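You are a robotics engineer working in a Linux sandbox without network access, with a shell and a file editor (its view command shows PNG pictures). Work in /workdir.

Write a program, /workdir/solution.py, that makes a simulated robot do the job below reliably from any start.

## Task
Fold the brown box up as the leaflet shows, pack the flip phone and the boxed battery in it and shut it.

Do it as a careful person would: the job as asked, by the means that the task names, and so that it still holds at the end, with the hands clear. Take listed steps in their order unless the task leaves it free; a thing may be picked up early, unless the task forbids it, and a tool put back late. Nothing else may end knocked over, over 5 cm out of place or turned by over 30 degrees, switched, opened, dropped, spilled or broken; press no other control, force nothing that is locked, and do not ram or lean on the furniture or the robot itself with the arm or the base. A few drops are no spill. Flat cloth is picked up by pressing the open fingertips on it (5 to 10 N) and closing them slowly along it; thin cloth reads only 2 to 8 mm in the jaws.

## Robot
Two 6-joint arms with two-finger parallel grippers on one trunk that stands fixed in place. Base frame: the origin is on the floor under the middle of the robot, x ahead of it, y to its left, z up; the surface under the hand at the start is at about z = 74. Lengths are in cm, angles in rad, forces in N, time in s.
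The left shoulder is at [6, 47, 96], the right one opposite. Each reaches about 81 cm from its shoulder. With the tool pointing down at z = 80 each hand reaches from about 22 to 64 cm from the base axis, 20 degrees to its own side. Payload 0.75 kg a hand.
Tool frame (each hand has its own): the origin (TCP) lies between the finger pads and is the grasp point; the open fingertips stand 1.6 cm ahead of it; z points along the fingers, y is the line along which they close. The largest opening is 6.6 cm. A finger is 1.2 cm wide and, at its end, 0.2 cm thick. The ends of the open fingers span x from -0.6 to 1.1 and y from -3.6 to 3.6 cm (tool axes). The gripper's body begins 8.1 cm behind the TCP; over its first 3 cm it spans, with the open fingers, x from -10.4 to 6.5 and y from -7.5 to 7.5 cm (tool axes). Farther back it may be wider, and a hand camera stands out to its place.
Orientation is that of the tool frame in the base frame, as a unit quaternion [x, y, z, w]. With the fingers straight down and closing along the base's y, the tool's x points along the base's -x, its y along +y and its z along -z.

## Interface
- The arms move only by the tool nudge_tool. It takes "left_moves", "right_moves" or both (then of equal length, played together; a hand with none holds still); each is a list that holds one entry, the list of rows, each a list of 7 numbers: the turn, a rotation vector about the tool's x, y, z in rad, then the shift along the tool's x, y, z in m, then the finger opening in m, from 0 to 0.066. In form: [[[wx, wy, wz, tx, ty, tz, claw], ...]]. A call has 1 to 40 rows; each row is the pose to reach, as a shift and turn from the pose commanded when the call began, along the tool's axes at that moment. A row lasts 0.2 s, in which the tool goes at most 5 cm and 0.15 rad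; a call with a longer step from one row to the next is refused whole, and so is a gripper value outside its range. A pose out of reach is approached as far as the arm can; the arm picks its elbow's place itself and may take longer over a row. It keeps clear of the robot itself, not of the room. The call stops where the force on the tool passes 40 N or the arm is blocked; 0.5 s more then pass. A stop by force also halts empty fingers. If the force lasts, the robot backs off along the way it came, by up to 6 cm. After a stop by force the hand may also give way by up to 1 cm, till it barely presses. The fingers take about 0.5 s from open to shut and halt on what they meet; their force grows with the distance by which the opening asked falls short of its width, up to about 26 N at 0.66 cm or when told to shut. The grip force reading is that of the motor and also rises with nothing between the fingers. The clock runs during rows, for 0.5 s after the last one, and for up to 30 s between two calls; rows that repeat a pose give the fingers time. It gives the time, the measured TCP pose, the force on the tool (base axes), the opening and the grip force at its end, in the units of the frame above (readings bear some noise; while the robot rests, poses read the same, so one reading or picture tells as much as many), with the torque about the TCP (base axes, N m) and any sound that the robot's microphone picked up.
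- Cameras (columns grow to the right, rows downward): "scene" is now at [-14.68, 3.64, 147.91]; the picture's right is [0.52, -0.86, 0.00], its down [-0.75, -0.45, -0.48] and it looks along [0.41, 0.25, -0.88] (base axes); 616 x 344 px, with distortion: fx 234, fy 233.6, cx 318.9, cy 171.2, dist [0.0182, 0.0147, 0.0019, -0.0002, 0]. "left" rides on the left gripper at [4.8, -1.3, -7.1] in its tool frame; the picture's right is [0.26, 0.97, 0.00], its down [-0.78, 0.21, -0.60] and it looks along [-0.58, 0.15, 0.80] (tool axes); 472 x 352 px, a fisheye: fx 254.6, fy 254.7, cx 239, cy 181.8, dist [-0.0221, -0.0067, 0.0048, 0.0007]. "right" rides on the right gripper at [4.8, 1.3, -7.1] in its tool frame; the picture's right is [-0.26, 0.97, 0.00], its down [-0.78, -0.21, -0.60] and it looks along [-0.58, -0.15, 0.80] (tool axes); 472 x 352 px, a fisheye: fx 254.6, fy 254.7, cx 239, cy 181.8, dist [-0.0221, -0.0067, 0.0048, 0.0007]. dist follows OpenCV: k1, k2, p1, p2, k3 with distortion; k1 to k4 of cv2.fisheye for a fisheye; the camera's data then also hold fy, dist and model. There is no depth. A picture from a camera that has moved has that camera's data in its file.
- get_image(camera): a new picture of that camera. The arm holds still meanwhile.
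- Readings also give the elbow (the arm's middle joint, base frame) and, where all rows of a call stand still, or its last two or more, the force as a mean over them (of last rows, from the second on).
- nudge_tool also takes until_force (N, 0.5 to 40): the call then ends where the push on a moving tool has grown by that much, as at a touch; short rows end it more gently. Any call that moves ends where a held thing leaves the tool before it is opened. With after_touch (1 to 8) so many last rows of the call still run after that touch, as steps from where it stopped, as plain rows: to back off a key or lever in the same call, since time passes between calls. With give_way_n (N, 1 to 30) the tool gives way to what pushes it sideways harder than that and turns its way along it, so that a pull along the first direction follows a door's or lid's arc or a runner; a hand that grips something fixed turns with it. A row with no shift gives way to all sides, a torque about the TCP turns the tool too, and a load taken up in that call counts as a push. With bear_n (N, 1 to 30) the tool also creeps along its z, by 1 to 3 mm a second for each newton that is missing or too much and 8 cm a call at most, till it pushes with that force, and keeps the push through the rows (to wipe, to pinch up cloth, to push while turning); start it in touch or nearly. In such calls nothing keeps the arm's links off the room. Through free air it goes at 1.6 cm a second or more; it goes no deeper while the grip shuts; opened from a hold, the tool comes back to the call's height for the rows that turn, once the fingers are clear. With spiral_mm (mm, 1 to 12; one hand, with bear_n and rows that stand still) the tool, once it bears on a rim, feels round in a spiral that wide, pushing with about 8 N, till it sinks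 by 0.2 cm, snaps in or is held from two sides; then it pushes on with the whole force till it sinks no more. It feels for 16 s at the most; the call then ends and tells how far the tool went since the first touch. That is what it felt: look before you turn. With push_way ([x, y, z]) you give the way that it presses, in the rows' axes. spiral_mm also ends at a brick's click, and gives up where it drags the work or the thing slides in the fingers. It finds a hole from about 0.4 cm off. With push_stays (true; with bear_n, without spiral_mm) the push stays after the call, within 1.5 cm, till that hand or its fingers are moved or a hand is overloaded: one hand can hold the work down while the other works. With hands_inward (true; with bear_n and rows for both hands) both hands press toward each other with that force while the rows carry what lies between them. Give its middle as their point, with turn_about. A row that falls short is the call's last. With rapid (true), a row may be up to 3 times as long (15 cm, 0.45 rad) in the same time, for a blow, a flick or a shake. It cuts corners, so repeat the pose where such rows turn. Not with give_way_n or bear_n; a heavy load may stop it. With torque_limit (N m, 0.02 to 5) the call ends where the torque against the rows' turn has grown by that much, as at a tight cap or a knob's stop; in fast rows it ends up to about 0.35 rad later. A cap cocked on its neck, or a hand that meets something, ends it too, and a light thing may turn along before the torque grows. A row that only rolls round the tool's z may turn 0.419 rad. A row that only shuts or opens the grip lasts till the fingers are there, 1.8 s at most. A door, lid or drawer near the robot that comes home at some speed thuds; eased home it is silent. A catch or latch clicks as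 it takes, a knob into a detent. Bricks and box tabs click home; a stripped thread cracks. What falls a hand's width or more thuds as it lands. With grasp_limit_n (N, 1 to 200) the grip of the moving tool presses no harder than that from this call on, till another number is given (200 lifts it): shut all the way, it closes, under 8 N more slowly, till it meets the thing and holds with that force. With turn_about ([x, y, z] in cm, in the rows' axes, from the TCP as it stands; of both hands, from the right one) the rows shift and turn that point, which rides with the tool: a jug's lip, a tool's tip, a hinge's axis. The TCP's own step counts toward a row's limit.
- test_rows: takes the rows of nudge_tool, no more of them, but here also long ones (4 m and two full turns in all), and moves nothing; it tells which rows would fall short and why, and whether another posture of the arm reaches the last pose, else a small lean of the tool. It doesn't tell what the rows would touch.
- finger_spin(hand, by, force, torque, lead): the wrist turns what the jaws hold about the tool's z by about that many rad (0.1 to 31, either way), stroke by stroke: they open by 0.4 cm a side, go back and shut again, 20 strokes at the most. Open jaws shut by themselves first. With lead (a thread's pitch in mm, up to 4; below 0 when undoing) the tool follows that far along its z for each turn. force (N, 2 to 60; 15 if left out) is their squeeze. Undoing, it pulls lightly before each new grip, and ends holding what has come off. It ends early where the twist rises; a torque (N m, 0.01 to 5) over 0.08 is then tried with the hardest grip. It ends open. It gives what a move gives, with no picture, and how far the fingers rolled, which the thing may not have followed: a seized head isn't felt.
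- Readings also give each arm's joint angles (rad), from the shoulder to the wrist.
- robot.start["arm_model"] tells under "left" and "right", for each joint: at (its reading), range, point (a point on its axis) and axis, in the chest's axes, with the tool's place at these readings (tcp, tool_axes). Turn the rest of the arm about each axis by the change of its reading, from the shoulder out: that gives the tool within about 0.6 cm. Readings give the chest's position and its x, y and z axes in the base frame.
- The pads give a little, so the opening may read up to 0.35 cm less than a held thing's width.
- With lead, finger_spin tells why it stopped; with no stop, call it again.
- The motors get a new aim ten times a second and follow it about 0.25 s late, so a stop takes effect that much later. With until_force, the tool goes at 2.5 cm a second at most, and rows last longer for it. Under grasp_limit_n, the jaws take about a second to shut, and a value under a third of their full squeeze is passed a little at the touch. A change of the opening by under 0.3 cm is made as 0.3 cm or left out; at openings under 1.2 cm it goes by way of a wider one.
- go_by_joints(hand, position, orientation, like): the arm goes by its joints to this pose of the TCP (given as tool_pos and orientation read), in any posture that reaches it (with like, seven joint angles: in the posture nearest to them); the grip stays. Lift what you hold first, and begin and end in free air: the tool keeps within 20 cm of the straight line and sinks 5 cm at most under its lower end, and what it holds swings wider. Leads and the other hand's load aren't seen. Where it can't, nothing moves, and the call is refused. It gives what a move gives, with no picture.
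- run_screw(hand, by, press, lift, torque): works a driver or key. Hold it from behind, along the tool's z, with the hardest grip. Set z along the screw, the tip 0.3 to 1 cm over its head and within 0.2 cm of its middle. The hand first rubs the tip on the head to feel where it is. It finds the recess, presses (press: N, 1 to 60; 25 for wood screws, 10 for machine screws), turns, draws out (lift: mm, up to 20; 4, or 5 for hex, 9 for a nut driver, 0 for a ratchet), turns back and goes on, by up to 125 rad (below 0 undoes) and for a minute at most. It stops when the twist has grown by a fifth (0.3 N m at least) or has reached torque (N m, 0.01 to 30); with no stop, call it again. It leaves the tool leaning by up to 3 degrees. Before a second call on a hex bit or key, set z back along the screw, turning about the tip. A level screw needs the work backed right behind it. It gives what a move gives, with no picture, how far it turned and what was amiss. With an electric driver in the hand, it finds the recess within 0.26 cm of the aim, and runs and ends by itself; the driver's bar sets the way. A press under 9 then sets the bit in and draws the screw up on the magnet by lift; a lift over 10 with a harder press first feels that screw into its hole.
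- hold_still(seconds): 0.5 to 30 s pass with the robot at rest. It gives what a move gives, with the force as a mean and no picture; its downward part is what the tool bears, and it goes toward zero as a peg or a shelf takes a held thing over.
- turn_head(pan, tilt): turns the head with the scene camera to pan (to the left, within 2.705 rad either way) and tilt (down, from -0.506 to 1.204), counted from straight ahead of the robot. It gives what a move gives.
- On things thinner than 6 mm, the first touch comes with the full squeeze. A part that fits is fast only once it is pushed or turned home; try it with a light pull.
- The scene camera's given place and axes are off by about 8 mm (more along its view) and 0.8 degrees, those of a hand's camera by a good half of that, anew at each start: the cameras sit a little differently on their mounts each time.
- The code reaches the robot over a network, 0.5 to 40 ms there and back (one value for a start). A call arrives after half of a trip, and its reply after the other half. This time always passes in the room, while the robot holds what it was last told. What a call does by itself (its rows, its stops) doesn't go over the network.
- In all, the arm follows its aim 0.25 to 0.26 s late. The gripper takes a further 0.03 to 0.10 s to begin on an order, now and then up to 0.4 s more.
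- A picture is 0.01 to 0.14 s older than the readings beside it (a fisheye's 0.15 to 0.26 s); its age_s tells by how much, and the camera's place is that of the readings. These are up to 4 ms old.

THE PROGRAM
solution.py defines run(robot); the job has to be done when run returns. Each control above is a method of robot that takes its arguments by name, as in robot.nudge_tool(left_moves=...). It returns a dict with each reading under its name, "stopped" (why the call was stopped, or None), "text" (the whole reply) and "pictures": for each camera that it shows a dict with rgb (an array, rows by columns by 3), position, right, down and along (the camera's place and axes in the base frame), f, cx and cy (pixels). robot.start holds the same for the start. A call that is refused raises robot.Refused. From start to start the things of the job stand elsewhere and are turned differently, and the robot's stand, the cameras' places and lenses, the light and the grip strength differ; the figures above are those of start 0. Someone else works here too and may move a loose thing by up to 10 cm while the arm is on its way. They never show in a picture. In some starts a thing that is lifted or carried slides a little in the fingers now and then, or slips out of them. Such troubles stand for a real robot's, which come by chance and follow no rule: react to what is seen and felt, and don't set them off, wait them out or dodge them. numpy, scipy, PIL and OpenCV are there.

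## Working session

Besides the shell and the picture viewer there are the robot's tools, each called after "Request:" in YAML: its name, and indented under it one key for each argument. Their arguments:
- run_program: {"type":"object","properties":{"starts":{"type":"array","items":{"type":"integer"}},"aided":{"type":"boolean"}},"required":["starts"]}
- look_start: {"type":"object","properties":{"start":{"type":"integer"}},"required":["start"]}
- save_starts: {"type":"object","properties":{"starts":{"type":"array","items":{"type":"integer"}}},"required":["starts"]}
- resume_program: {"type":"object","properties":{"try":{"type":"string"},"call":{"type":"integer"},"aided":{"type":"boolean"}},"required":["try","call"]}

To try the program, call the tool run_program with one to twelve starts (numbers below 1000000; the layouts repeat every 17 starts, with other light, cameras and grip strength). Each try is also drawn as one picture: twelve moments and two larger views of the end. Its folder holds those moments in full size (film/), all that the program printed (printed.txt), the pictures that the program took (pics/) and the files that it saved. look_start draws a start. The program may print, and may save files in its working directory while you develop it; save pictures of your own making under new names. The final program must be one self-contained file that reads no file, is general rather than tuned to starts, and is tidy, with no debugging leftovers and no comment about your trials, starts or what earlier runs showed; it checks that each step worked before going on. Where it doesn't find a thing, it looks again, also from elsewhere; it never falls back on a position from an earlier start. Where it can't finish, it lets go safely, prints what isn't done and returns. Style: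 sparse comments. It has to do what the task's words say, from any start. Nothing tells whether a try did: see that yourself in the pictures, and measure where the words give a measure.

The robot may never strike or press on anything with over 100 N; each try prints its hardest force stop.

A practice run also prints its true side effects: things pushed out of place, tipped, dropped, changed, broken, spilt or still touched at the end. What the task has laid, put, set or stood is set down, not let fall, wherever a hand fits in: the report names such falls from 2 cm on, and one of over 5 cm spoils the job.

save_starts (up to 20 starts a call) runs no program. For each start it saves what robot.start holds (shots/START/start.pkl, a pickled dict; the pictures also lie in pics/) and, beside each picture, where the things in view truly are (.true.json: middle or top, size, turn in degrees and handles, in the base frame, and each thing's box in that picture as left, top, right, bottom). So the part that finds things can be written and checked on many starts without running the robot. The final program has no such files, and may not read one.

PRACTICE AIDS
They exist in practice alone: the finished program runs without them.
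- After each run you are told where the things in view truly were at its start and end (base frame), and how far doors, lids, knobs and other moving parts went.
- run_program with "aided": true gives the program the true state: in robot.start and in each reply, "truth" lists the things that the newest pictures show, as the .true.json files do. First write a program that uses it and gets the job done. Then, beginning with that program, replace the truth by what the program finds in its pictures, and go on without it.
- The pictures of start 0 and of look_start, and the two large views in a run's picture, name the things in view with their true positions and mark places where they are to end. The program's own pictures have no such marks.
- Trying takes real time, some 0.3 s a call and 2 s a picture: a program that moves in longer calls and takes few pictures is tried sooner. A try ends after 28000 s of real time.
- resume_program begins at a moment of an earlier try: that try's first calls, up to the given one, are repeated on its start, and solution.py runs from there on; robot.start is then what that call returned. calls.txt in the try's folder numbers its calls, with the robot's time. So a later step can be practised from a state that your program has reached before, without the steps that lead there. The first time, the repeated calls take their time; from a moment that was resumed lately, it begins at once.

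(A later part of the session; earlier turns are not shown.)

```bash
cd /workdir && sed -n 1,420p src/d_job.py
```

```text
# ---------------------------------------------------------------- the job

TOUCH = 0.17
# where the box lies for each step: x, y and heading
SIDES_STATION, EARS_STATION, HEM_STATION = (31.5, 13, 8), (38.7, 3, 86), (38, 2, 86)
WINGS_STATION, LID_STATION = (38.5, 3, 74), (37.5, 3, 88)
PARK = {'left': aim(np.array([35.0, 40, 97]), slanted(heading(-15), 80), OPEN),
        'right': aim(np.array([32.0, -22, 93]), slanted(heading(45), 80), OPEN)}
# a point of the crease, the way into the flap, and the flap's length
FLAPS = {'left side': ((1.5, 9.15), (0, 1), 4.3), 'right side': ((1.5, -9.15), (0, -1), 4.3),
         'left lid wing': ((16.2, 8.73), (0, 1), 3.49), 'right lid wing': ((16.2, -8.73), (0, -1), 3.49),
         'lid flap': ((20.33, 0), (1, 0), 3.5), 'inner wall': ((-10.3, 0), (-1, 0), 4.39)}
BACK_EARS = 'left back ear', 'right back ear'
# back wall, lid, the finger's place on the lid, the tool's elevation and its opening
LID_SWING = ((27, 3, 8.5, 38, 0), (38, 6, 8.3, 36, 0), (55, 10, 8, 35, 0), (68, 18, 7.5, 35, 2), (80, 25, 6.5, 35, 3),
             (90, 27, 6, 38, 5), (90, 40, 5.4, 41, OPEN), (89, 55, 5.3, 48, OPEN))
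LID_STATES = [(('back wall', back, spread), ('lid', lid, spread), ('lid flap', flap, spread)) for back, lid, flap, spread
              in ((87, 93, 86, 2), (86, 75, 85, 5), (55, 52, 70, 8), (35, 18, 60, 8), (12, 0, 60, 8))]
HAND_CORNERS = np.array([(x, s * y, z) for x, y, z in ((2.8, 7.5, -7.5), (-2.8, 7.5, -7.5), (6.8, 2.5, -7.4),
                                                       (-12, 2.3, -9)) for s in (-1, 1)])


def strain(hand, aims, margin=0.0):
    """How awkward a run of aims is at its worst: wrist angles, stretch, nearness to the stand and the bench's back."""
    q, worst = hand.chain.posture(aims[0].p, aims[0].R, hand.q), 0
    for p, R, *_ in aims:
        q, error = (None, 1) if q is None else hand.chain.inverse(p, R, q)
        x, y, z = (p + HAND_CORNERS @ R.T).T
        stand = np.minimum(21.5 - x, 86 - z).max()
        stretch = max(norm(p - 20 * R[:, 2] + UP * up - hand.chain.points[1]) for up in (0, 8))
        if error > 0.02 or stand > 2 or stretch > 60:
            return np.inf
        cramped = max(0, stand + margin, *(x - 0.35 * (z - TABLE) - 57) / 2, *(y - 58))
        worst = max(worst, q[5] ** 2 + 30 * max(0, 0.45 - abs(q[4])) + 4 * max(0, stretch - 57.5) + 3 * cramped)
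    return worst


def polar(angle):
    return np.array([cos(angle), sin(angle)])


def inner_wall_point(front, fold, reach=3.0):
    """u and z on the outside of the inner wall, with the front wall and both hem creases turned so far."""
    way = 4.33 * polar(front) + 0.64 * polar(front + fold / 2) + reach * polar(front + fold)
    return (way + CARD / 2 * polar(front + fold - 90)) * [-1, 1] + [-5.65, CARD / 2]


def lid_point(back, lid, reach):
    return [5.65, CARD / 2] + 4.34 * polar(back) + reach * polar(back + lid) + CARD / 2 * polar(back + lid - 90)


def flap_point(back, lid, flap, off):
    way = 4.34 * polar(back) + 10.34 * polar(back + lid) + 2.4 * polar(back + lid + flap)
    return [5.65, CARD / 2] + way + (0.35 + off) * polar(back + lid + flap - 90)


class Job:
    def __init__(self, robot):
        self.rig = Rig(robot)
        self.left, self.right = self.rig.left, self.rig.right
        self.tracker = Tracker()
        self.casts = {name: table_cast(picture['rgb']) for name, picture in robot.start['pictures'].items()}
        self.places = {}
        self.held, self.foot = None, TIP
        self.creased, self.doubts = set(), ()

    # ---- the box as last seen

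    @property
    def axes(self):
        return rot(UP * self.tracker.x[2])

    @property
    def U(self):
        return self.axes[:, 0]

    @property
    def V(self):
        return self.axes[:, 1]

    def pose(self):
        return np.r_[self.tracker.x[:2], np.degrees(self.tracker.x[2])]

    def at(self, u, v, z=0.0):
        return np.r_[self.tracker.x[:2], TABLE + TOUCH] + self.axes @ (u, v, z)

    def local(self, points):
        return (points - self.at(0, 0)) @ self.axes

    def angle(self, *panels):
        return np.degrees(sum(self.tracker.x[self.tracker.index(panel)] for panel in panels))

    def expect(self, panel, angle, spread):
        self.tracker.assume(self.tracker.index(panel), rad(angle), rad(spread))

    def disturb(self, shift, *panels):
        self.tracker.loosen(np.arange(3), np.r_[shift, shift, rad(3 * shift)])
        for panel in panels:
            self.tracker.loosen(self.tracker.index(panel), rad(1.8))

    def card_points(self):
        blank = self.tracker.blank
        R, t = blank.place(self.tracker.x[SHAPE])
        return np.einsum('nij,nj->ni', R[blank.panel], blank.point) + t[blank.panel]

    def safe_height(self):
        return max(6.5, self.card_points()[:, 2].max() - TABLE + 2)

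    # ---- looking

    def view(self, hand=None):
        camera = hand.side if hand else 'scene'
        view = View(self.rig.robot.get_image(camera=camera)['pictures'][camera], self.casts[camera], hand)
        if hand:
            self.tracker.arm_moved(view)
        return view

    def track(self, views):
        for view in views:
            for thing, place in self.places.items():
                pixels = view.project(corners(thing, place, 0.4), *self.tracker.camera(view, self.tracker.x)[:2])
                if abs(pixels).max() < 1000:
                    cv2.fillConvexPoly(view.hidden, cv2.convexHull(pixels.astype(np.int32)), 1)
        x, P, shares = self.tracker.fit(views)
        shares = [share for share in shares if not np.isnan(share)]
        if not shares or min(shares) < 0.55:
            return False
        self.tracker.accept(views, x, P)
        for hand in self.left, self.right:
            hand.calibrate(*self.tracker.arm_errors(hand.side))
        return True

    def look(self, *hands, guesses=()):
        """Fit the box to new pictures of these hands and of the scene camera, from the guess that suits them best."""
        def evidence(guess):
            for expectation in guess:
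                self.expect(*expectation)
            return self.tracker.evidence(views, self.tracker.fit(views)[0], np.zeros(len(self.tracker.blank.names), bool))

        self.disturb(0.05)
        views = [self.view(hand) for hand in hands] + [self.view()]
        for expectation in max(guesses, key=evidence, default=()):
            self.expect(*expectation)
        if not (self.track(views) or self.find_box(views[-1]) and self.track(views)):
            raise Trouble('the box is not where it should be')
        return views

    def find_box(self, view):
        pose, share = self.tracker.search(view)
        if share < 0.35:
            return False
        self.tracker.assume(np.arange(3), pose, np.r_[1.2, 1.2, rad(4)])
        return self.track([view])

    def approach(self, hand, goal):
        """Go to an aim that depends on the box, look from there, and follow if the box lies elsewhere."""
        for _ in range(3):
            self.travel(hand, goal())
            self.look(hand)
            if norm(goal().p - hand.p) < 2.5:
                return
        raise Trouble('the box keeps moving')

    def travel(self, hand, goal):
        hand.travel(goal, self.safe_height())

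    def park(self, *hands):
        for hand in hands:
            if norm(hand.p - PARK[hand.side].p) > 2:
                hand.travel(PARK[hand.side], self.safe_height() + 4)

    def survey(self):
        for pan, tilt in (0.25, 0.95), (0.6, 1.0), (-0.1, 1.0):
            self.rig.call('turn_head', pan=pan, tilt=tilt)
            self.park(self.right, self.left)
            if self.find_box(self.view()):
                break
        else:
            raise Trouble('the box is not in sight')
        for hand, views in ((self.left, ((0, 85, -30), (25, 62, 0), (0, 85, 45), (-35, 52, 0), (-40, 52, -80), (10, 80, -50))),
                            (self.right, ((0, 70, 0), (-20, 55, 0), (0, 72, -50), (25, 55, 0), (25, 50, 80), (5, 72, 50)))):
            shoulder = hand.chain.points[1] * [1, 1, 0] + UP * TABLE
            way = self.at(2, 0) - shoulder
            target = shoulder + unit(way) * np.clip(norm(way), 45, 62)
            for swing, elevation, roll in views:
                R = slanted(unit(turn(UP, swing) @ way), elevation, roll)
                self.travel(hand, aim(target - R[:, 2] * 13 / sin(elevation), R, OPEN, tip=TIP))
                self.look(hand)
            self.park(hand)

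    # ---- moving the box

    def upright(self, hand, point, line):
        """The sense along a level line that suits the wrist for jaws pointing down, and the tool's axes."""
        inward = hand.chain.points[1] - point
        sense = 1 if frame(-UP, line)[:, 0] @ inward > 0 else -1
        return sense, frame(-UP, sense * line)

    def drag(self, hand, point, shift, force):
        """Press the shut fingers on a flat thing and slide it over the table; gives how far they went."""
        options = [turn(heading(a), lean) @ frame(-UP, heading(yaw)) for yaw in (45, 90, 135)
                   for lean, a in [(0, 0)] + [(lean, a) for lean in (15, 30) for a in range(0, 360, 60)]]
        costs = [strain(hand, [aim(p, R, tip=TIP) for p in (point, point + shift)], 3) + 8 * (1 + R[2, 2]) for R in options]
        if np.isinf(min(costs)):
            raise Trouble('a thing lies out of reach')
        R, down = options[np.argmin(costs)], -UP * force

        def tips(step, z, push=ZERO):
            return aim(point + step + UP * z, R, 0, push, TIP)

        self.travel(hand, tips(ZERO, 5.5))
        hand.path([tips(ZERO, 1)])
        hand.settle()
        hand.path([tips(ZERO, 0), tips(ZERO, 0, down)], step=0.6)
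        hand.path([tips(shift, 0, down + 0.2 * force * unit(shift))], step=1)
        shift = (hand.at(TIP) - point) * [1, 1, 0]
        hand.path([tips(shift, 0, down), tips(shift, 0.3), tips(shift, 6.5), aim(gap=OPEN)], touch=True, hold=3)
        return shift

    def slide_box(self, station):
        u, v, _ = np.clip(self.local(np.array([36, 20, 0])), (-1.5, -5, 0), (2.5, 5, 0))
        shift = np.r_[station[:2] - self.pose()[:2], 0]
        self.tracker.x[:2] += self.drag(self.left, self.at(u, v, CARD), shift, 9)[:2]
        self.disturb(1.0)
        self.look(self.left)

    @staticmethod
    def on_side(pose, sense, z, gap):
        """Jaws astride the left side, for a pose of the box."""
        across = heading(pose[2] + 90)
        return aim(np.r_[pose[:2], TABLE + 3.9 + z] + 9.2 * across, frame(-UP, sense * across), gap)

    def way_to(self, station, sense):
        start = self.pose()
        return [self.on_side(start + (station - start) * (f * f, f, f), sense, 0.3, 0) for f in np.linspace(0, 1, 9)]

    def carry_box(self, station, sense):
        """Take the box by its left side and bring it round, just clear of the table."""
        hand = self.left
        self.approach(hand, lambda: self.on_side(self.pose(), sense, 4.5, OPEN))
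        hand.path([self.on_side(self.pose(), sense, 3.2, 4.5)])
        hand.settle()
        hand.path([self.on_side(self.pose(), sense, 0, 4.5)], step=1.2)
        hand.path([aim(gap=0)], hold=4, touch=True, grasp_limit_n=200)
        hand.path(self.way_to(station, sense), step=1.2, swing=0.07, touch=True, hold=1)
        hand.path([self.on_side(station, sense, 0, 0), aim(gap=3.5)], touch=True, hold=3)
        hand.path([self.on_side(station, sense, 4.5, 3.5), aim(gap=OPEN)], touch=True, hold=3)
        self.tracker.x[:3] = *station[:2], rad(station[2])
        self.disturb(1.0, 'left side')
        self.look(hand)

    def move_box(self, station, within=1.5):
        """Pressing on the base slides the box; turning it needs a side that stands."""
        station, handle = np.array(station, float), self.angle('left side') > 68
        for _ in range(5):
            if (abs(self.pose() - station) / (1, 1, 3))[:2 + handle].max() < within:
                return
            self.park(self.right)
            cost, sense = min((strain(self.left, self.way_to(station, sense)), sense) for sense in (1, -1))
            if handle and cost < np.inf:
                self.carry_box(station, sense)
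            else:
                self.slide_box(station)
        raise Trouble('the box does not go to its place')

    def hold_down(self, hand, u, v, way, elevation, gap, force=15):
        tip = np.array([0.74, 0, 1.6])

        def tips(z, push=0):
            return aim(self.at(u, v, CARD + z), slanted(way * self.U, elevation), gap, -UP * push, tip)

        self.approach(hand, lambda: tips(7))
        hand.path([tips(1.2)])
        hand.settle()
        hand.path([tips(0), tips(0, force)], step=0.6)
        self.disturb(0.2)

    def let_go(self, hand):
        hand.shift(UP * 0.3, UP * 8)

    # ---- sides, wings and flap

    def bend(self, hand, name, goal, dwell, count):
        """One pass: the inner finger presses beside the crease while the outer one brings the flap up."""
        crease, way, length = FLAPS[name]
        panels, pitch = (('wall top', name), 14) if name == 'inner wall' else ((name,), 0)
        sense = self.upright(hand, self.at(*crease), self.axes @ (*way, 0))[0]
        # joint friction takes up part of the push where the hand leans toward its shoulder
        extra = max(-2, 7 * unit((self.at(*crease) - hand.chain.points[1])[:2]) @ self.axes[:2, :2] @ way)

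        def start():
            angle = max(self.angle(*panels), 0)
            edge = length * cos(angle) + CARD / 2 * sin(angle)
            return angle, edge, max(-length, edge + 0.55 - OPEN)

        def jaws(s, z, lean, gap, squeeze=0, down=0, back=0):
            out = self.axes @ (*way, 0)
            R = turn(np.cross(out, UP), lean) @ turn(out, pitch) @ frame(-UP, sense * out)
            down += extra * ramp(lean, 0, 35) * down / 15
            return aim(self.at(*crease, z + 0.5 * sin(pitch)) + out * s, R, np.clip(gap - squeeze, 0, OPEN),
                       -UP * down - out * back, fingertip(-sense, gap))

        def felt():
            gap = hand.width()
            return (hand.at(fingertip(-sense, gap)) - self.at(*crease)) @ self.axes @ (*way, 0), gap

        def span(lean):
            high = max(0, length * sin(angle) - 0.2)
            return -s * cos(lean) + np.sqrt(max(length ** 2 - (high - s * sin(lean)) ** 2, 0))

        def on_face(fold):
            x, z = min(2.6, -0.68 * s) * polar(fold) + CARD / 2 * polar(fold - 90) - (s, CARD / 2)
            return np.degrees(np.arctan2(z, x)), np.hypot(x, z)

        if norm(jaws(start()[2], 6.5, 0, OPEN).p - hand.p) > 2.5 or hand.R[:, 1] @ self.axes @ (*way, 0) * sense < 0.9:
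            self.approach(hand, lambda: jaws(start()[2], 6.5, 0, OPEN))
        angle, edge, s = start()
        flat = angle < 9
        first = (-3.2, -2.4, -4)[count % 3] if flat else -1
        back = flat * (2 if pitch and count % 2 == 0 else 6)
        hand.path([jaws(s, length * sin(angle) + 1.2, first, OPEN)])
        hand.settle()
        hand.path([jaws(s, CARD, first, OPEN), jaws(s, CARD, first, OPEN, down=12)], step=0.6)
        self.disturb(0.8 + back / 10)
        hand.path([jaws(s, CARD, first, edge - s, 0.7, 15, back)], hold=3,
                  grasp_limit_n=200 if flat else 12 if angle < 27 else 16)
        s, gap = felt()
        if angle < 27:
            lean = 32 if flat or pitch else 40
            self.expect(name, *((angle + 4, 3.5) if pitch else (angle + 16, 11)))
            firm = flat and not pitch and (count > 0 or name == 'lid flap')
            # a hard squeeze makes the inner finger slide unless the rising flap already weighs on the hand
            hand.path([jaws(s, CARD, f, span(f), 1.3, 15, back) for f in np.arange(first + 1, 2)], hold=1,
                      grasp_limit_n=12)
            hand.path([jaws(s, CARD, f, span(f), 1.3, 15 + 4 * firm, back * ramp(f - 10 * firm, 22, 8))
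                       for f in np.r_[np.arange(2, 15, 1.5), np.linspace(17, lean, 6)]], hold=6,
                      grasp_limit_n=12 + 12 * firm)
        else:
            self.expect(name, max(angle, 0.54 * goal), 11)
            if name.endswith('side'):
                self.expect(name.replace('side', 'front ear'), -18, 9)
                self.expect(name.replace('side', 'back ear'), -18, 9)
            lean, narrow = on_face(min(goal, 120))
            gaps = [(f, max(span(f), narrow)) for f in np.linspace(0, lean, 9)[1:]]
            hand.path([jaws(s, CARD, f, g, 0.6, 15) for f, g in gaps]
                      + [jaws(s, CARD, lean, g, 0.5, 15) for g in np.arange(gaps[-1][1] - 0.5, narrow, -0.5)])
            gaps = [on_face(fold) for fold in np.linspace(min(goal, 120), goal, 4)]
            hand.path([jaws(s, CARD, f, g, 0.35, 15) for f, g in gaps], hold=2, grasp_limit_n=200)
            lean = gaps[-1][0]
            self.rig.wait(dwell)
        s, gap = felt()
        hand.path([jaws(s, CARD, lean, g, down=8) for g in np.linspace(gap, OPEN, int((OPEN - gap) / 0.5) + 2)]
                  + [jaws(s, CARD, lean / 2, OPEN, down=8), jaws(s, CARD + 0.5, 5, OPEN), jaws(s, 6.5, 0, OPEN)],
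                  touch=True, hold=2)
        self.look(hand)

    def fold(self, name, station, goal, enough, dwell):
        """Creases keep about 0.6 of a bend, so each is bent well past its place, and farther if it springs back."""
        tries = 0
        for count in range(14):
            angle = self.angle(name)
            if angle > enough - 1.5 * tries:
                return
            tries += angle > 0.8 * enough
            self.move_box(station, 3 if count else 2)
            if name == 'lid flap' and not self.right.push.any():
                self.hold_hem()
            self.bend(self.left, name, goal + min(tries * max(enough - angle, 2), 10), dwell, count)
        raise Trouble(f'the {name} does not stay up')

    def fold_sides(self):
        x, y, angle = self.pose()
        nearest = 31.5 + 10 * max(sin(angle), 0) ** 2
        self.fold('left side', (max(nearest, min(x, 38)), np.clip(y, 12, 17), angle), 148, 86.5, 12)
        self.fold('right side', SIDES_STATION, 150, 86.5, 12)

    def fold_lid_flaps(self):
        self.fold('right lid wing', WINGS_STATION, 155, 90, 6)
        self.fold('left lid wing', WINGS_STATION, 155, 90, 6)
        self.fold('lid flap', WINGS_STATION, 108, 52, 3)
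        self.park(self.right)

    # ---- ears

    def ear_is_in(self, name):
        return name in self.creased and self.angle(name) > 82

    def fold_ear(self, hand, end, side, pitch):
        """Sweep an ear in with the outer finger, then clamp it toward its side with both."""
        wall = 'left side' if side > 0 else 'right side'
        name = wall[:-4] + ('front ear' if end < 0 else 'back ear')
        sense = self.upright(hand, self.at(0, 0), side * self.V)[0]

        def finger(place, z, gap, which):
            v = 9.15 + place[1] + min(z, 2.2) * cos(self.angle(wall))
            R = turn(end * self.V, pitch) @ frame(-UP, sense * side * self.V)
            return aim(self.at(end * (5.38 + place[0]), side * v, z), R, gap, tip=fingertip(which * sense, gap))

        def arc(fold, reach, thick=0.0):
            off = CARD / 2 + 0.5 * abs(sin(fold)) + thick * max(cos(fold), 0)
            return reach * polar(-fold) + off * polar(90 - fold)

        def spread(fold):
            return np.clip(1.3 - arc(fold, reach, 0.9)[1], 0.5, OPEN)

        def clamp(fold, slack):
            return finger(arc(fold, reach), 2.1, slack - arc(fold, reach)[1], -1)

        for _ in range(5):
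            if self.ear_is_in(name):
                return
            if self.angle(name) < 40:
                reach, z = (4.0, 1.3) if end < 0 else (3.2, 1.6)
                self.expect(name, self.angle(name), 5)
                self.approach(hand, lambda: finger(arc(self.angle(name), reach) + (0, 1.2), 6.5, 4.5, 1))
                angle = self.angle(name)
                hand.path([finger(arc(angle, reach) + (0, 1.2), 5.5, 4.5, 1)])
                hand.settle()
                hand.path([finger(arc(angle, reach) + (0, 1.2), z, 4.5, 1)], step=1.5)
                self.expect(name, 52, 16)
```

```bash
cd /workdir && sed -n 420,950p src/d_job.py
```

```text
                self.expect(name, 52, 16)
                folds = np.r_[np.linspace(angle, 40, 7), np.linspace(40, 105, 7)]
                # the finger rises on its way, so that the ear does not drag on the base or catch in the slot
                hand.path([finger(arc(f, reach), z + 0.5 * ramp(f, 20, 90), 4.5, 1) for f in folds], touch=True, hold=1)
                hand.path([finger(arc(f, reach), z + 0.5, 4.5, 1) for f in (80, 60, 35)]
                          + [finger(arc(30, reach), 6.5, 4.5, 1)], touch=True, hold=2)
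            else:
                reach = 3.5 if end < 0 else 3.2
                if norm(finger(arc(30, reach), 6.5, 4.5, 1).p - hand.p) > 5:
                    self.approach(hand, lambda: finger(arc(30, reach), 6.5, 4.5, 1))
                angle = self.angle(name) - 20
                self.travel(hand, finger(arc(angle, reach, 0.9), 6.5, 0.5, -1))
                hand.path([finger(arc(angle, reach, 0.9), 1.7, 0.5, -1)], step=1.5)
                self.expect(name, 84, 11)
                hand.path([finger(arc(f, reach, 0.9), z, spread(f), -1)
                           for f, z in np.linspace((angle, 1.7), (100, 2.1), 6)], touch=True)
                hand.path([clamp(f, CARD / 2 + max(0, (125 - f) / 15)) for f in np.linspace(100, 155, 9)[1:]],
                          touch=True, hold=2, grasp_limit_n=15)
                self.rig.wait(4)
                self.creased.add(name)
                hand.path([clamp(f, 1) for f in np.linspace(155, 100, 5)[1:]]
                          + [finger(arc(75, reach), z, spread(100), -1) for z in (3, 6.5)], touch=True, hold=2)
            self.disturb(0.2, wall)
            self.look(hand)
        raise Trouble(f'the {name} does not stay in')

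    def fold_ears(self):
        for end, worker, holder, spot, pitches in ((-1, self.right, self.left, (9, -1.5, -1, 48), (18, 20)),
                                                   (1, self.left, self.right, (-8.5, 0, 1, 50), (12, 16))):
            which = ' front ear' if end < 0 else ' back ear'
            if self.ear_is_in('left' + which) and self.ear_is_in('right' + which):
                continue
            self.move_box(EARS_STATION)
            self.hold_down(holder, *spot, OPEN)
            for side, pitch in zip((1, -1), pitches):
                self.fold_ear(worker, end, side, pitch)
            self.let_go(holder)
            self.park(worker)

    # ---- front wall and hem

    def inner_finger(self):
        return np.sign(slanted(self.U, 45, 90)[:, 1] @ self.U)

    def lower_finger(self, place, elevation, gap=OPEN):
        return aim(self.at(place[0], 0, place[1]), slanted(self.U, elevation, 90), gap,
                   tip=fingertip(-self.inner_finger(), gap))

    def upper_finger(self, place, lean, gap, push=(0, 0)):
        return aim(self.at(place[0], 0, place[1]), slanted(self.U, 90 - lean, 90), gap,
                   self.U * push[0] - UP * push[1], fingertip(self.inner_finger(), gap))

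    def over_hem(self, gap, lean, z, down):
        """The jaws astride the front wall, with the inner finger's tip so high."""
        return self.upper_finger((-5.7 + gap * cos(lean), z), lean, gap, (0, down))

    def face_front_wall(self):
        """The left hand holds the base and the right one waits before the front wall."""
        self.move_box(HEM_STATION, 2)
        for count in range(6):
            if self.angle('front wall', 'wall top', 'inner wall') < 10.5:
                self.park(self.left)
                self.bend(self.right, 'inner wall', 0, 0, count)
                self.move_box(HEM_STATION, 2)
        self.travel(self.right, self.lower_finger((-16.5, 6.5), 50))
        self.hold_down(self.left, 2.2, 0, -1, 48, 2, 18)
        self.approach(self.right, lambda: self.lower_finger((-16.5, 6.5), 50))

    def raise_front_wall(self):
        """Slide a finger under the inner wall's edge and lift."""
        hand, lower = self.right, self.lower_finger
        hand.path([lower((-16, 1.3), 33)])
        hand.settle()
        hand.path([lower((-15.7, 0.15), 33), lower((-14.3, 0.15), 33)], step=0.5, touch=True)
        self.expect('front wall', 40, 15)
        self.expect('wall top', 9, 2.5)
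        hand.path([lower((-13.7, 0.8), 33), lower((-13, 2), 33), lower((-12.3, 3.2), 35)]
                  + [lower(inner_wall_point(front, 22, 2), 40, 4) for front in (35, 50, 65, 80)],
                  step=0.6, touch=True, hold=2)
        self.rig.wait(4)
        hand.path([lower(inner_wall_point(front, 15, 2), 42, 4) for front in (65, 45, 25)] + [lower((-15, 5), 45)],
                  touch=True, hold=2)
        self.disturb(0.3, 'inner wall')
        self.look(hand)
        if self.angle('front wall') < 28:
            raise Trouble('the front wall did not come up')

    def roll_hem(self):
        """The upper finger rolls the inner wall over while the lower one backs the front wall."""
        hand, finger = self.right, self.upper_finger
        upright, curl = self.angle('front wall'), min(self.angle('wall top', 'inner wall'), 100)
        point = inner_wall_point(upright, curl)
        hand.path([finger(point + (-2.5, curl / 60 - 0.6), 48, 4), finger(point + (0, curl / 150 - 0.4), 48, 4)],
                  touch=True)
        for panel, angle in ('front wall', 65), ('wall top', 50), ('inner wall', 45):
            self.expect(panel, angle, 15)
        for front, fold, gap, push in ((68, 22, 4, (2, 0)), (78, 32, 5, (3, 1)), (84, 45, 6, (3, 2.5)),
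                                       (86, 60, 6.2, (2.5, 3.5))):
            point = inner_wall_point(max(front, upright), max(fold, curl))
            hand.path([finger(point, 48, gap, push)], step=0.7, touch=True)
        point = inner_wall_point(88, 100)
        hand.path([finger(inner_wall_point(86, max(80, curl)), 38, 5.6, (1.5, 5)),
                   finger(point, 27, (point[0] + 5.9) / cos(27), (0, 6))], step=0.6, touch=True, grasp_limit_n=200)
        self.left.shift(UP * 0.4, self.U * 3 + UP * 3.5, self.U * 10 + UP * 8)
        hand.path([self.over_hem(3.6, 14, 3.7, 7), self.over_hem(3.3, 3, 3.0, 8)], step=0.4, hold=1)
        for down in 8, 13, 18:
            hand.path([self.over_hem(3, -2, 2.1, down)], step=0.4, hold=2)
            if self.local(hand.at(hand.tip))[2] < 2.7:
                return
        raise Trouble('the inner wall does not go down')

    def seat_hem(self):
        """Clamp the hem and rock it, so that the tabs find their slots."""
        hand = self.right
        for gap, z, down in (2.7, 1.6, 3), (2.2, 1.3, 0), (1.6, 1.2, 0):
            hand.path([self.over_hem(gap, -2, z, down)], step=0.4, hold=2, touch=True)
        for lean, z, down in (-2, 1.2, 0), (-2, 0.8, 20), *((-12, 0.8, 20), (0, 0.8, 20)) * 4:
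            hand.path([self.over_hem(0.92, lean, z, down)._replace(gap=0)], step=0.6, hold=2, touch=True)
            if self.rig.clicks >= 2 or hand.width() < 0.45:
                break
        hand.path([self.over_hem(0.92, -2, 1, 0)._replace(gap=0)], step=0.6, hold=1, touch=True)
        hand.path([self.over_hem(2.5, -2, 1.2, 0)], step=0.6, hold=2, touch=True)
        hand.shift(UP * 5.5, hold=2)
        self.disturb(0.8)
        if self.rig.clicks >= 2:
            self.expect_hem(81, 2)
            self.look(hand)
        else:
            self.look(hand, guesses=((('front wall', 87, 2.5), ('wall top', 76, 2.5), ('inner wall', 100, 2.5)),
                                     (('front wall', 55, 10), ('wall top', 52, 5), ('inner wall', 45, 15))))

    def expect_hem(self, top, spread):
        self.tracker.blank.close_hem()
        for panel in 'front wall', 'left side', 'right side', 'left front ear', 'right front ear':
            self.expect(panel, 89.7, spread / 2)
        self.expect('wall top', top, spread)
        self.expect('inner wall', 179 - top, spread)

    def press_hem(self):
        hand = self.right

        def tips(z, down=0):
            return aim(self.at(-4.9, 0, 4.43 + z), slanted(self.U, 90), OPEN, -UP * down, TIP)

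        self.approach(hand, lambda: tips(2.5))
        hand.path([tips(1)])
        hand.settle()
        hand.path([tips(0), tips(0, 15), tips(0, 27)], step=0.5, hold=2)
        hand.path([tips(0.5), tips(2.5)], touch=True, hold=2)
        self.expect_hem(91, 0.6)
        self.disturb(0.3)
        self.look(hand)

    def fold_front(self):
        for _ in range(3):
            if self.rig.clicks >= 2:
                break
            if self.angle('front wall') > 78 and self.angle('wall top', 'inner wall') > 150:
                self.approach(self.right, lambda: self.over_hem(2.7, -2, 6.5, 0))
            else:
                self.face_front_wall()
                if self.angle('front wall') < 28:
                    self.raise_front_wall()
                self.roll_hem()
            self.seat_hem()
        if self.rig.clicks < 2:
            raise Trouble('the tabs did not click home')
        self.press_hem()
        self.park(self.right)

    # ---- phone and battery

    def hand_for(self, thing):
        return getattr(self, thing.hand)

    def lookouts(self, hand):
        """Pictures from one place after another."""
        yield self.view()
        self.park(self.right, self.left)
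        yield self.view()
        for hand in hand, self.right if hand is self.left else self.left:
            home = PARK[hand.side]
            for x, y in (0, 0), (12, 0), (4, np.sign(10 - home.p[1]) * 20):
                self.travel(hand, home._replace(p=home.p + (x, y, 0)))
                yield self.view(hand)
            self.park(hand)

    def find(self, thing):
        self.places.pop(thing, None)
        for view in self.lookouts(self.hand_for(thing)):
            place, score = locate_finely(self.tracker, view, thing, (41, 15), (48, 90), TABLE)
            if score > (0.45 if view.hand else 0.33):
                self.places[thing] = place = place._replace(p=np.r_[place.p[:2], self.floor(place.p)])
                return place
        raise Trouble(f'the {thing.name} is not in sight')

    def floor(self, point):
        blank = self.tracker.blank
        reach, _ = blank.cast(*blank.place(self.tracker.x[SHAPE]), np.r_[point[:2], TABLE + 1], -UP[None])
        return TABLE + CARD * np.isfinite(reach[0])

    def grip_axes(self, hand, source, target):
        """Tool axes for taking a thing, and its turn on the way to the target; None if no grip suits."""
        options = []
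        for flip in 0, 180:
            spin = wrap(target.heading + flip - source.heading)
            for sense in (1, -1) * int(abs(spin) < 150):
                for lean in 0, 12, -12, 24, -24:
                    R = frame(-UP, sense * heading(source.heading + 90)) @ turn((0, 1, 0), lean)
                    way = [aim(source.p + (target.p - source.p) * f, turn(UP, spin * f) @ R, tip=TIP)
                           for f in np.linspace(0, 1, 5)]
                    options.append((strain(hand, way) + abs(lean) / 8, R, spin))
        cost, R, spin = min(options, key=lambda option: option[0])
        return (R, spin) if cost < 24 else None

    def pull_out(self, thing, place):
        """Slide a thing that cannot be gripped where it lies toward open table."""
        hand = self.hand_for(thing)
        way = (np.array([38, 40 if hand is self.left else -13, 0]) - place.p) * [1, 1, 0]
        along = heading(place.heading)
        point = place.p + along * np.clip(unit(way) @ along * 4, -1, 1) * (thing.length / 2 - 2) + UP * thing.height
        self.drag(hand, point + UP * TOUCH, unit(way) * min(norm(way), 9), 6)
        self.park(hand)

    def sight(self, thing, place, floor, size=8):
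        hand = self.hand_for(thing)
        place, score = locate_finely(self.tracker, self.view(hand), thing, place.p, (size, size), floor)
        if score < 0.45:
            self.places.pop(thing, None)
            raise Trouble(f'the {thing.name} is not where it should be')
        self.places[thing] = place
        return place

    def take(self, thing, target):
        """Grip the thing across its width; gives the turn that it needs."""
        hand, place = self.hand_for(thing), self.find(thing)
        for _ in range(6):
            grip = self.grip_axes(hand, place, target)
            if grip is None:
                self.pull_out(thing, place)
                place = self.find(thing)
                continue
            (R, spin), first = grip, place
            self.travel(hand, aim(place.p + UP * 7, R, OPEN, tip=TIP))
            near = self.sight(thing, place, place.p[2], 24)
            self.rig.wait(1)
            place = self.sight(thing, near, place.p[2], 24)
            change = wrap(place.heading - first.heading)
            if norm(place.p - near.p) < 0.4 and norm(place.p - first.p) < 2 and abs(change) < 25:
                break
        else:
            raise Trouble(f'the {thing.name} cannot be taken')
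        R, spin = turn(UP, change) @ R, spin - change
        boxed = place.p[2] > TABLE and self.angle('front wall') > 60
        gap = min(OPEN, thing.width + (0.9 if boxed else 1.8))
        hand.path([aim(place.p + UP * 5.5 if boxed else place.p + UP * 3, R, gap, tip=TIP)], hold=1)
        hand.settle()
        hand.path([aim(place.p + UP * 0.55, R, gap, tip=TIP)], step=1)
        hand.settle()
        hand.path([aim(gap=0)], hold=5, touch=True, grasp_limit_n=200)
        if abs(hand.width() - thing.width) > 0.45:
            raise Trouble(f'the jaws missed the {thing.name}')
        self.held, self.foot = (thing, place, R), (place.p - hand.at()) @ R * [1, 0, 1]
        return spin

    def carry(self, thing, goal, spin):
        """Carry low, rising only over the card; ends above the goal."""
        hand, card = self.hand_for(thing), self.card_points()
        source, R, aims = hand.at(self.foot), hand.R, []
        count = int(max(norm(goal - source) / 1.5, abs(spin) / 8)) + 2
        for f in np.linspace(0, 1, count):
            point = source + (goal - source) * f
            near = norm((card - point)[:, :2], axis=1) < thing.length / 2 + 5.5
            point[2] = max([TABLE + 0.3, *card[near, 2]]) + 1.2
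            aims.append(aim(point, turn(UP, spin * f) @ R, 0, tip=self.foot))
        hand.path(aims, step=1.5, swing=0.1, carry=True, hold=1)
        hand.settle()
        if hand.width() < thing.width - 0.6:
            raise Trouble(f'the {thing.name} slipped out')

    def check_grip(self, thing, spin):
        """Look whether the held thing has slid in the fingers; gives its place."""
        hand = self.hand_for(thing)
        place = Place(hand.at(self.foot), self.held[1].heading + spin)
        seen, score = locate_finely(self.tracker, self.view(hand), thing, place.p, (6, 6), place.p[2])
        if score > 0.45 and (norm(seen.p - place.p) > 0.8 or abs(sin(seen.heading - place.heading)) > 0.15):
            self.foot, place = self.foot + (seen.p - place.p) @ hand.R * [1, 0, 1], seen
        self.places[thing] = place
        return place

    def set_down(self, thing, point):
        hand = self.hand_for(thing)

        def over(z, gap=0.0):
            return aim(point + UP * z, hand.R, gap, tip=self.foot)

        hand.path([over(0.5), over(-0.15)], step=0.5, touch=True, carry=True, hold=1)
        hand.path([over(0, thing.width + 0.8)], touch=True, hold=3)
        self.held = None
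        hand.shift(UP * 6.5)
        hand.path([aim(gap=OPEN)], hold=2)

    def set_aside(self, thing, target):
        self.carry(thing, target.p, self.take(thing, target))
        self.set_down(thing, target.p)
        self.sight(thing, target, TABLE)
        self.park(self.hand_for(thing))

    def clear_table(self):
        spot = Place(np.array([51, -13.5, TABLE]), 90)
        if (corners(BATTERY, self.find(BATTERY))[:, :2] * [-1, 1] > [-48, -9.5]).any():
            self.set_aside(BATTERY, spot)
        if corners(PHONE, self.find(PHONE))[:, 1].min() < 35:
            self.set_aside(PHONE, Place(np.array([40, 42, TABLE]), 0))

    def packed(self, thing):
        if thing not in self.places:
            return False
        u, v, _ = self.local(corners(thing, self.places[thing])).T
        return abs(v).max() < 7.95 and -4.2 < u.min() and u.max() < 5.3

    def pack(self, thing, u, v, across, slide):
        hand = self.hand_for(thing)

        def target():
            return Place(self.at(u, v + slide, CARD - TOUCH), self.pose()[2] + across)

        for _ in range(3):
            if self.packed(thing):
                break
            spin = self.take(thing, target())
            self.carry(thing, target().p, spin)
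            place = self.check_grip(thing, spin)
            self.look(hand)
            R = turn(UP, (target().heading - place.heading + 90) % 180 - 90) @ hand.R
            for z in place.p[2], target().p[2] + 0.9:
                hand.path([aim(np.r_[target().p[:2], z], R, 0, tip=self.foot)], step=0.8, carry=True)
            hand.settle()
            self.set_down(thing, target().p - self.V * slide)
            self.sight(thing, target(), TABLE + CARD)
            self.disturb(0.4)
            for ear in BACK_EARS:
                self.expect(ear, self.angle(ear), 5)
            self.look(hand)
        if not self.packed(thing):
            raise Trouble(f'the {thing.name} does not lie well in the box')
        self.park(hand)

    def pack_things(self):
        if not any(map(self.packed, (PHONE, BATTERY))):
            self.move_box(LID_STATION)
            self.park(self.left)
        self.pack(BATTERY, 0.25, -4.9, 0, 0.4)
        self.pack(PHONE, 0.3, 2.1, 90, 1.2)

    # ---- lid

    def hold_hem(self):
        """Lay the back of a finger on the front wall, with its tip clear of the seams."""
        hand = self.right

        def tip(z, forward=0, down=0):
            return aim(self.at(-4.1, 0, 4.4 + z), slanted(self.U, 37, 90), 0, self.U * forward - UP * down, TIP)

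        self.approach(hand, lambda: tip(2.5))
        hand.path([tip(1)])
        hand.settle()
        hand.path([tip(0), tip(0, 2, 12), tip(0, 6, 18)], step=0.6)
        self.disturb(0.2)

    def lift_lid(self):
        """Swing lid and back wall up by a wing, so that they stay off the table."""
        hand = self.left

        def grip(swing, gap, z=0):
            wing = self.angle('right lid wing')
            point = self.axes @ (10.4, -8.63 - 2.8 * cos(wing), 2.8 * sin(wing))
            R = turn(-self.V, 0.35 * swing) @ turn(-self.U, wing - 88) @ frame(-UP, -self.V)
            return aim(self.at(5.65, 0, CARD / 2 + z) + turn(-self.V, swing) @ point, R, gap)

        self.approach(hand, lambda: grip(self.angle('back wall'), 3, 5))
        start = self.angle('back wall')
        hand.path([grip(start, 3, 3.2)])
        hand.settle()
        hand.path([grip(start, 3)], step=1.5)
        hand.path([grip(start, 0)], hold=3, grasp_limit_n=200, touch=True)
        self.expect('back wall', 23, 8)
        hand.path([grip(a, 0) for a in np.linspace(start, 62, 9)[1:]], touch=True)
        self.rig.wait(4)
        hand.path([grip(a, 0) for a in np.linspace(62, 28, 5)[1:]] + [grip(28, 3)], touch=True, hold=2)
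        hand.path([grip(28, 3, 6)], touch=True, hold=2)
        self.expect('lid', self.angle('lid') + 3, 7)
        self.disturb(0.5)
        self.look(hand)

    def on_lid(self, place, elevation, gap, push=(0, 0)):
        side = np.sign(slanted(-self.U, 45, -90)[2, 1])
        return aim(self.at(place[0], 0, place[1]), slanted(-self.U, elevation, -90), gap,
                   -self.U * push[0] - UP * push[1], fingertip(side, gap))

    def on_flap(self, back, lid, flap, off=0.0, push=(0, 0)):
        u, z = flap_point(back, lid, flap, off)
        return aim(self.at(u, 0, z), slanted(self.U, 50, 90), 0, self.U * push[0] - UP * push[1], TIP)

    def swing_lid(self):
        hand = self.left
        now = self.angle('back wall'), self.angle('lid')
        stages = [stage for stage in LID_SWING if stage[0] + stage[1] > min(sum(now), 135)]
        u, z = lid_point(*now, 10.34)
        self.travel(hand, self.on_lid((u + 4, z + 1), 40, 0))
        if sum(now) < 45:
            z = max(2.3, z - 3.3)
            hand.path([self.on_lid((u + 3, z), 40, 0), self.on_lid((u - 1.6, z), 40, 0)], step=1.5)
        else:
            hand.path([self.on_lid(lid_point(*now, 7) + (2.5, 1), 40, 0)], step=1.5)
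        self.expect('back wall', 50, 14)
        self.expect('lid', 35, 14)
        hand.path([self.on_lid(lid_point(back, lid, reach), elevation, gap, (2 * ramp(lid, 60, 27), 4 * ramp(lid, 25, 45)))
                   for back, lid, reach, elevation, gap in stages], step=1, hold=1)
        self.right.shift(UP * 0.3, UP * 1.3, UP * 1.8 - self.U * 6)
        self.right.path([aim(self.at(-11.2, 0, 12.5), slanted(self.U, 50, 90), 0, tip=TIP)])
        hand.path([self.on_lid(lid_point(87, 64, 5.5), 52, OPEN, (0, 3))], step=0.6, hold=1)
        self.expect('back wall', 90, 2.5)
        u, _, z = self.local(hand.at(hand.tip))
        self.expect('lid', np.degrees(np.arctan2(5.6 - u, z - 4.5)) - 1, 3)
        self.disturb(0.3)
        self.look(self.right)

    def tuck_flap(self):
        """The right finger bends the flap in behind the front wall while the left hand brings the lid down."""
        left, right = self.left, self.right
        now = self.angle('back wall'), self.angle('lid'), self.angle('lid flap')
        right.path([self.on_flap(*now, 1.5)])
        right.settle()
        right.path([self.on_flap(*now)], step=0.5, touch=True)
        for back, lid, flap, push, counter in ((86, 67, 85, (3, 2), 2), (84, 70, 102, (5.5, 3), 4.5),
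                                               (84, 76, 101, (5.5, 3), 4.5), (85, 82, 97, (5.5, 3), 4.5)):
            self.rig.drive({right: [self.on_flap(back, lid, flap, 0, push)],
                            left: [self.on_lid(lid_point(back, lid - 1, 5.5), 52 + 0.8 * (lid - 64),
                                               OPEN - 0.02 * (lid - 64), (counter, 1))]}, step=0.4, hold=1)
        self.rig.drive({right: [aim(right.p - self.U * u + UP * z, right.R) for u, z in ((1.5, 0.5), (3, 2))],
                        left: [self.on_lid(lid_point(87, 82, 5.5), 66, 6.3, (0, 5))]}, step=0.6, touch=True)

    def press_lid(self):
        hand = self.left

        def tips(z, down=0):
            return self.on_lid(lid_point(88, 92, 5.6) + (0.3 * z, z), 75, 6.4, (0, down))

        if not hand.push.any():
            self.travel(hand, tips(4))
        for force in 8, 16:
            hand.path([tips(0, force)], step=0.4, hold=1)
        self.rig.wait(10)
        hand.path([tips(0), tips(1), tips(6)], step=0.5, touch=True, hold=2)
        self.disturb(0.4)
        self.rig.wait(4)
        self.look(hand, self.right, guesses=LID_STATES[:3])

    def shut(self):
        self.doubts = LID_STATES
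        if self.angle('back wall', 'lid') < 152:
            self.hold_hem()
            for _ in range(3):
                if self.angle('back wall') < 17:
                    self.lift_lid()
            if self.angle('back wall') < 12:
                raise Trouble('the back wall does not come up')
            self.swing_lid()
            self.tuck_flap()
        self.press_lid()
        if self.angle('back wall', 'lid') < 174:
            raise Trouble('the lid does not stay shut')

    # ---- the whole

    def put_back(self):
        (thing, place, R), self.held = self.held, None
        hand = self.hand_for(thing)
        if hand.width() > thing.width - 0.6:
            self.carry(thing, place.p, np.degrees(rotvec(R @ hand.R.T)[2]))
            self.set_down(thing, place.p)

    def withdraw(self):
        """Put down what is held, ease off, draw both hands back along their fingers and park them."""
        if self.held:
            with suppress(Trouble):
                self.put_back()
        for hand in self.right, self.left:
            if lowest(hand.p, hand.R, hand.gap) < self.safe_height():
                with suppress(Trouble):
                    hand.path([aim(hand.at(), hand.R, hand.gap)], touch=True)
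                    hand.path([aim(gap=OPEN if hand.width() > 0.1 else 0)], hold=2, touch=True)
                    hand.shift(UP - 4 * hand.R[:, 2], UP * 5 - 4 * hand.R[:, 2])
        for hand in self.right, self.left:
            with suppress(Trouble):
                self.park(hand)

    def steps(self):
        return (('finding the box', self.survey), ('clearing the table', self.clear_table),
                ('folding the sides', self.fold_sides), ('folding the ears', self.fold_ears),
                ('folding the front wall', self.fold_front), ('folding the wings and the flap', self.fold_lid_flaps),
                ('packing', self.pack_things), ('shutting the lid', self.shut))

    def attempt(self, step):
        for tries_left in range(5, -1, -1):
            try:
                return step()
            except Trouble as trouble:
                if not tries_left:
                    raise Failure(str(trouble))
                self.recover()

    def recover(self):
        self.withdraw()
        if self.tracker.found:
            self.disturb(1.5)
            with suppress(Trouble):
                self.look(self.left, self.right, guesses=self.doubts)


def run(robot):
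    job = Job(robot)
    steps = job.steps()
    for done, (_, step) in enumerate(steps):
        try:
            job.attempt(step)
        except Failure as reason:
            print(f'Not done: {", ".join(name for name, _ in steps[done:])} ({reason}).')
            break
    job.withdraw()
```

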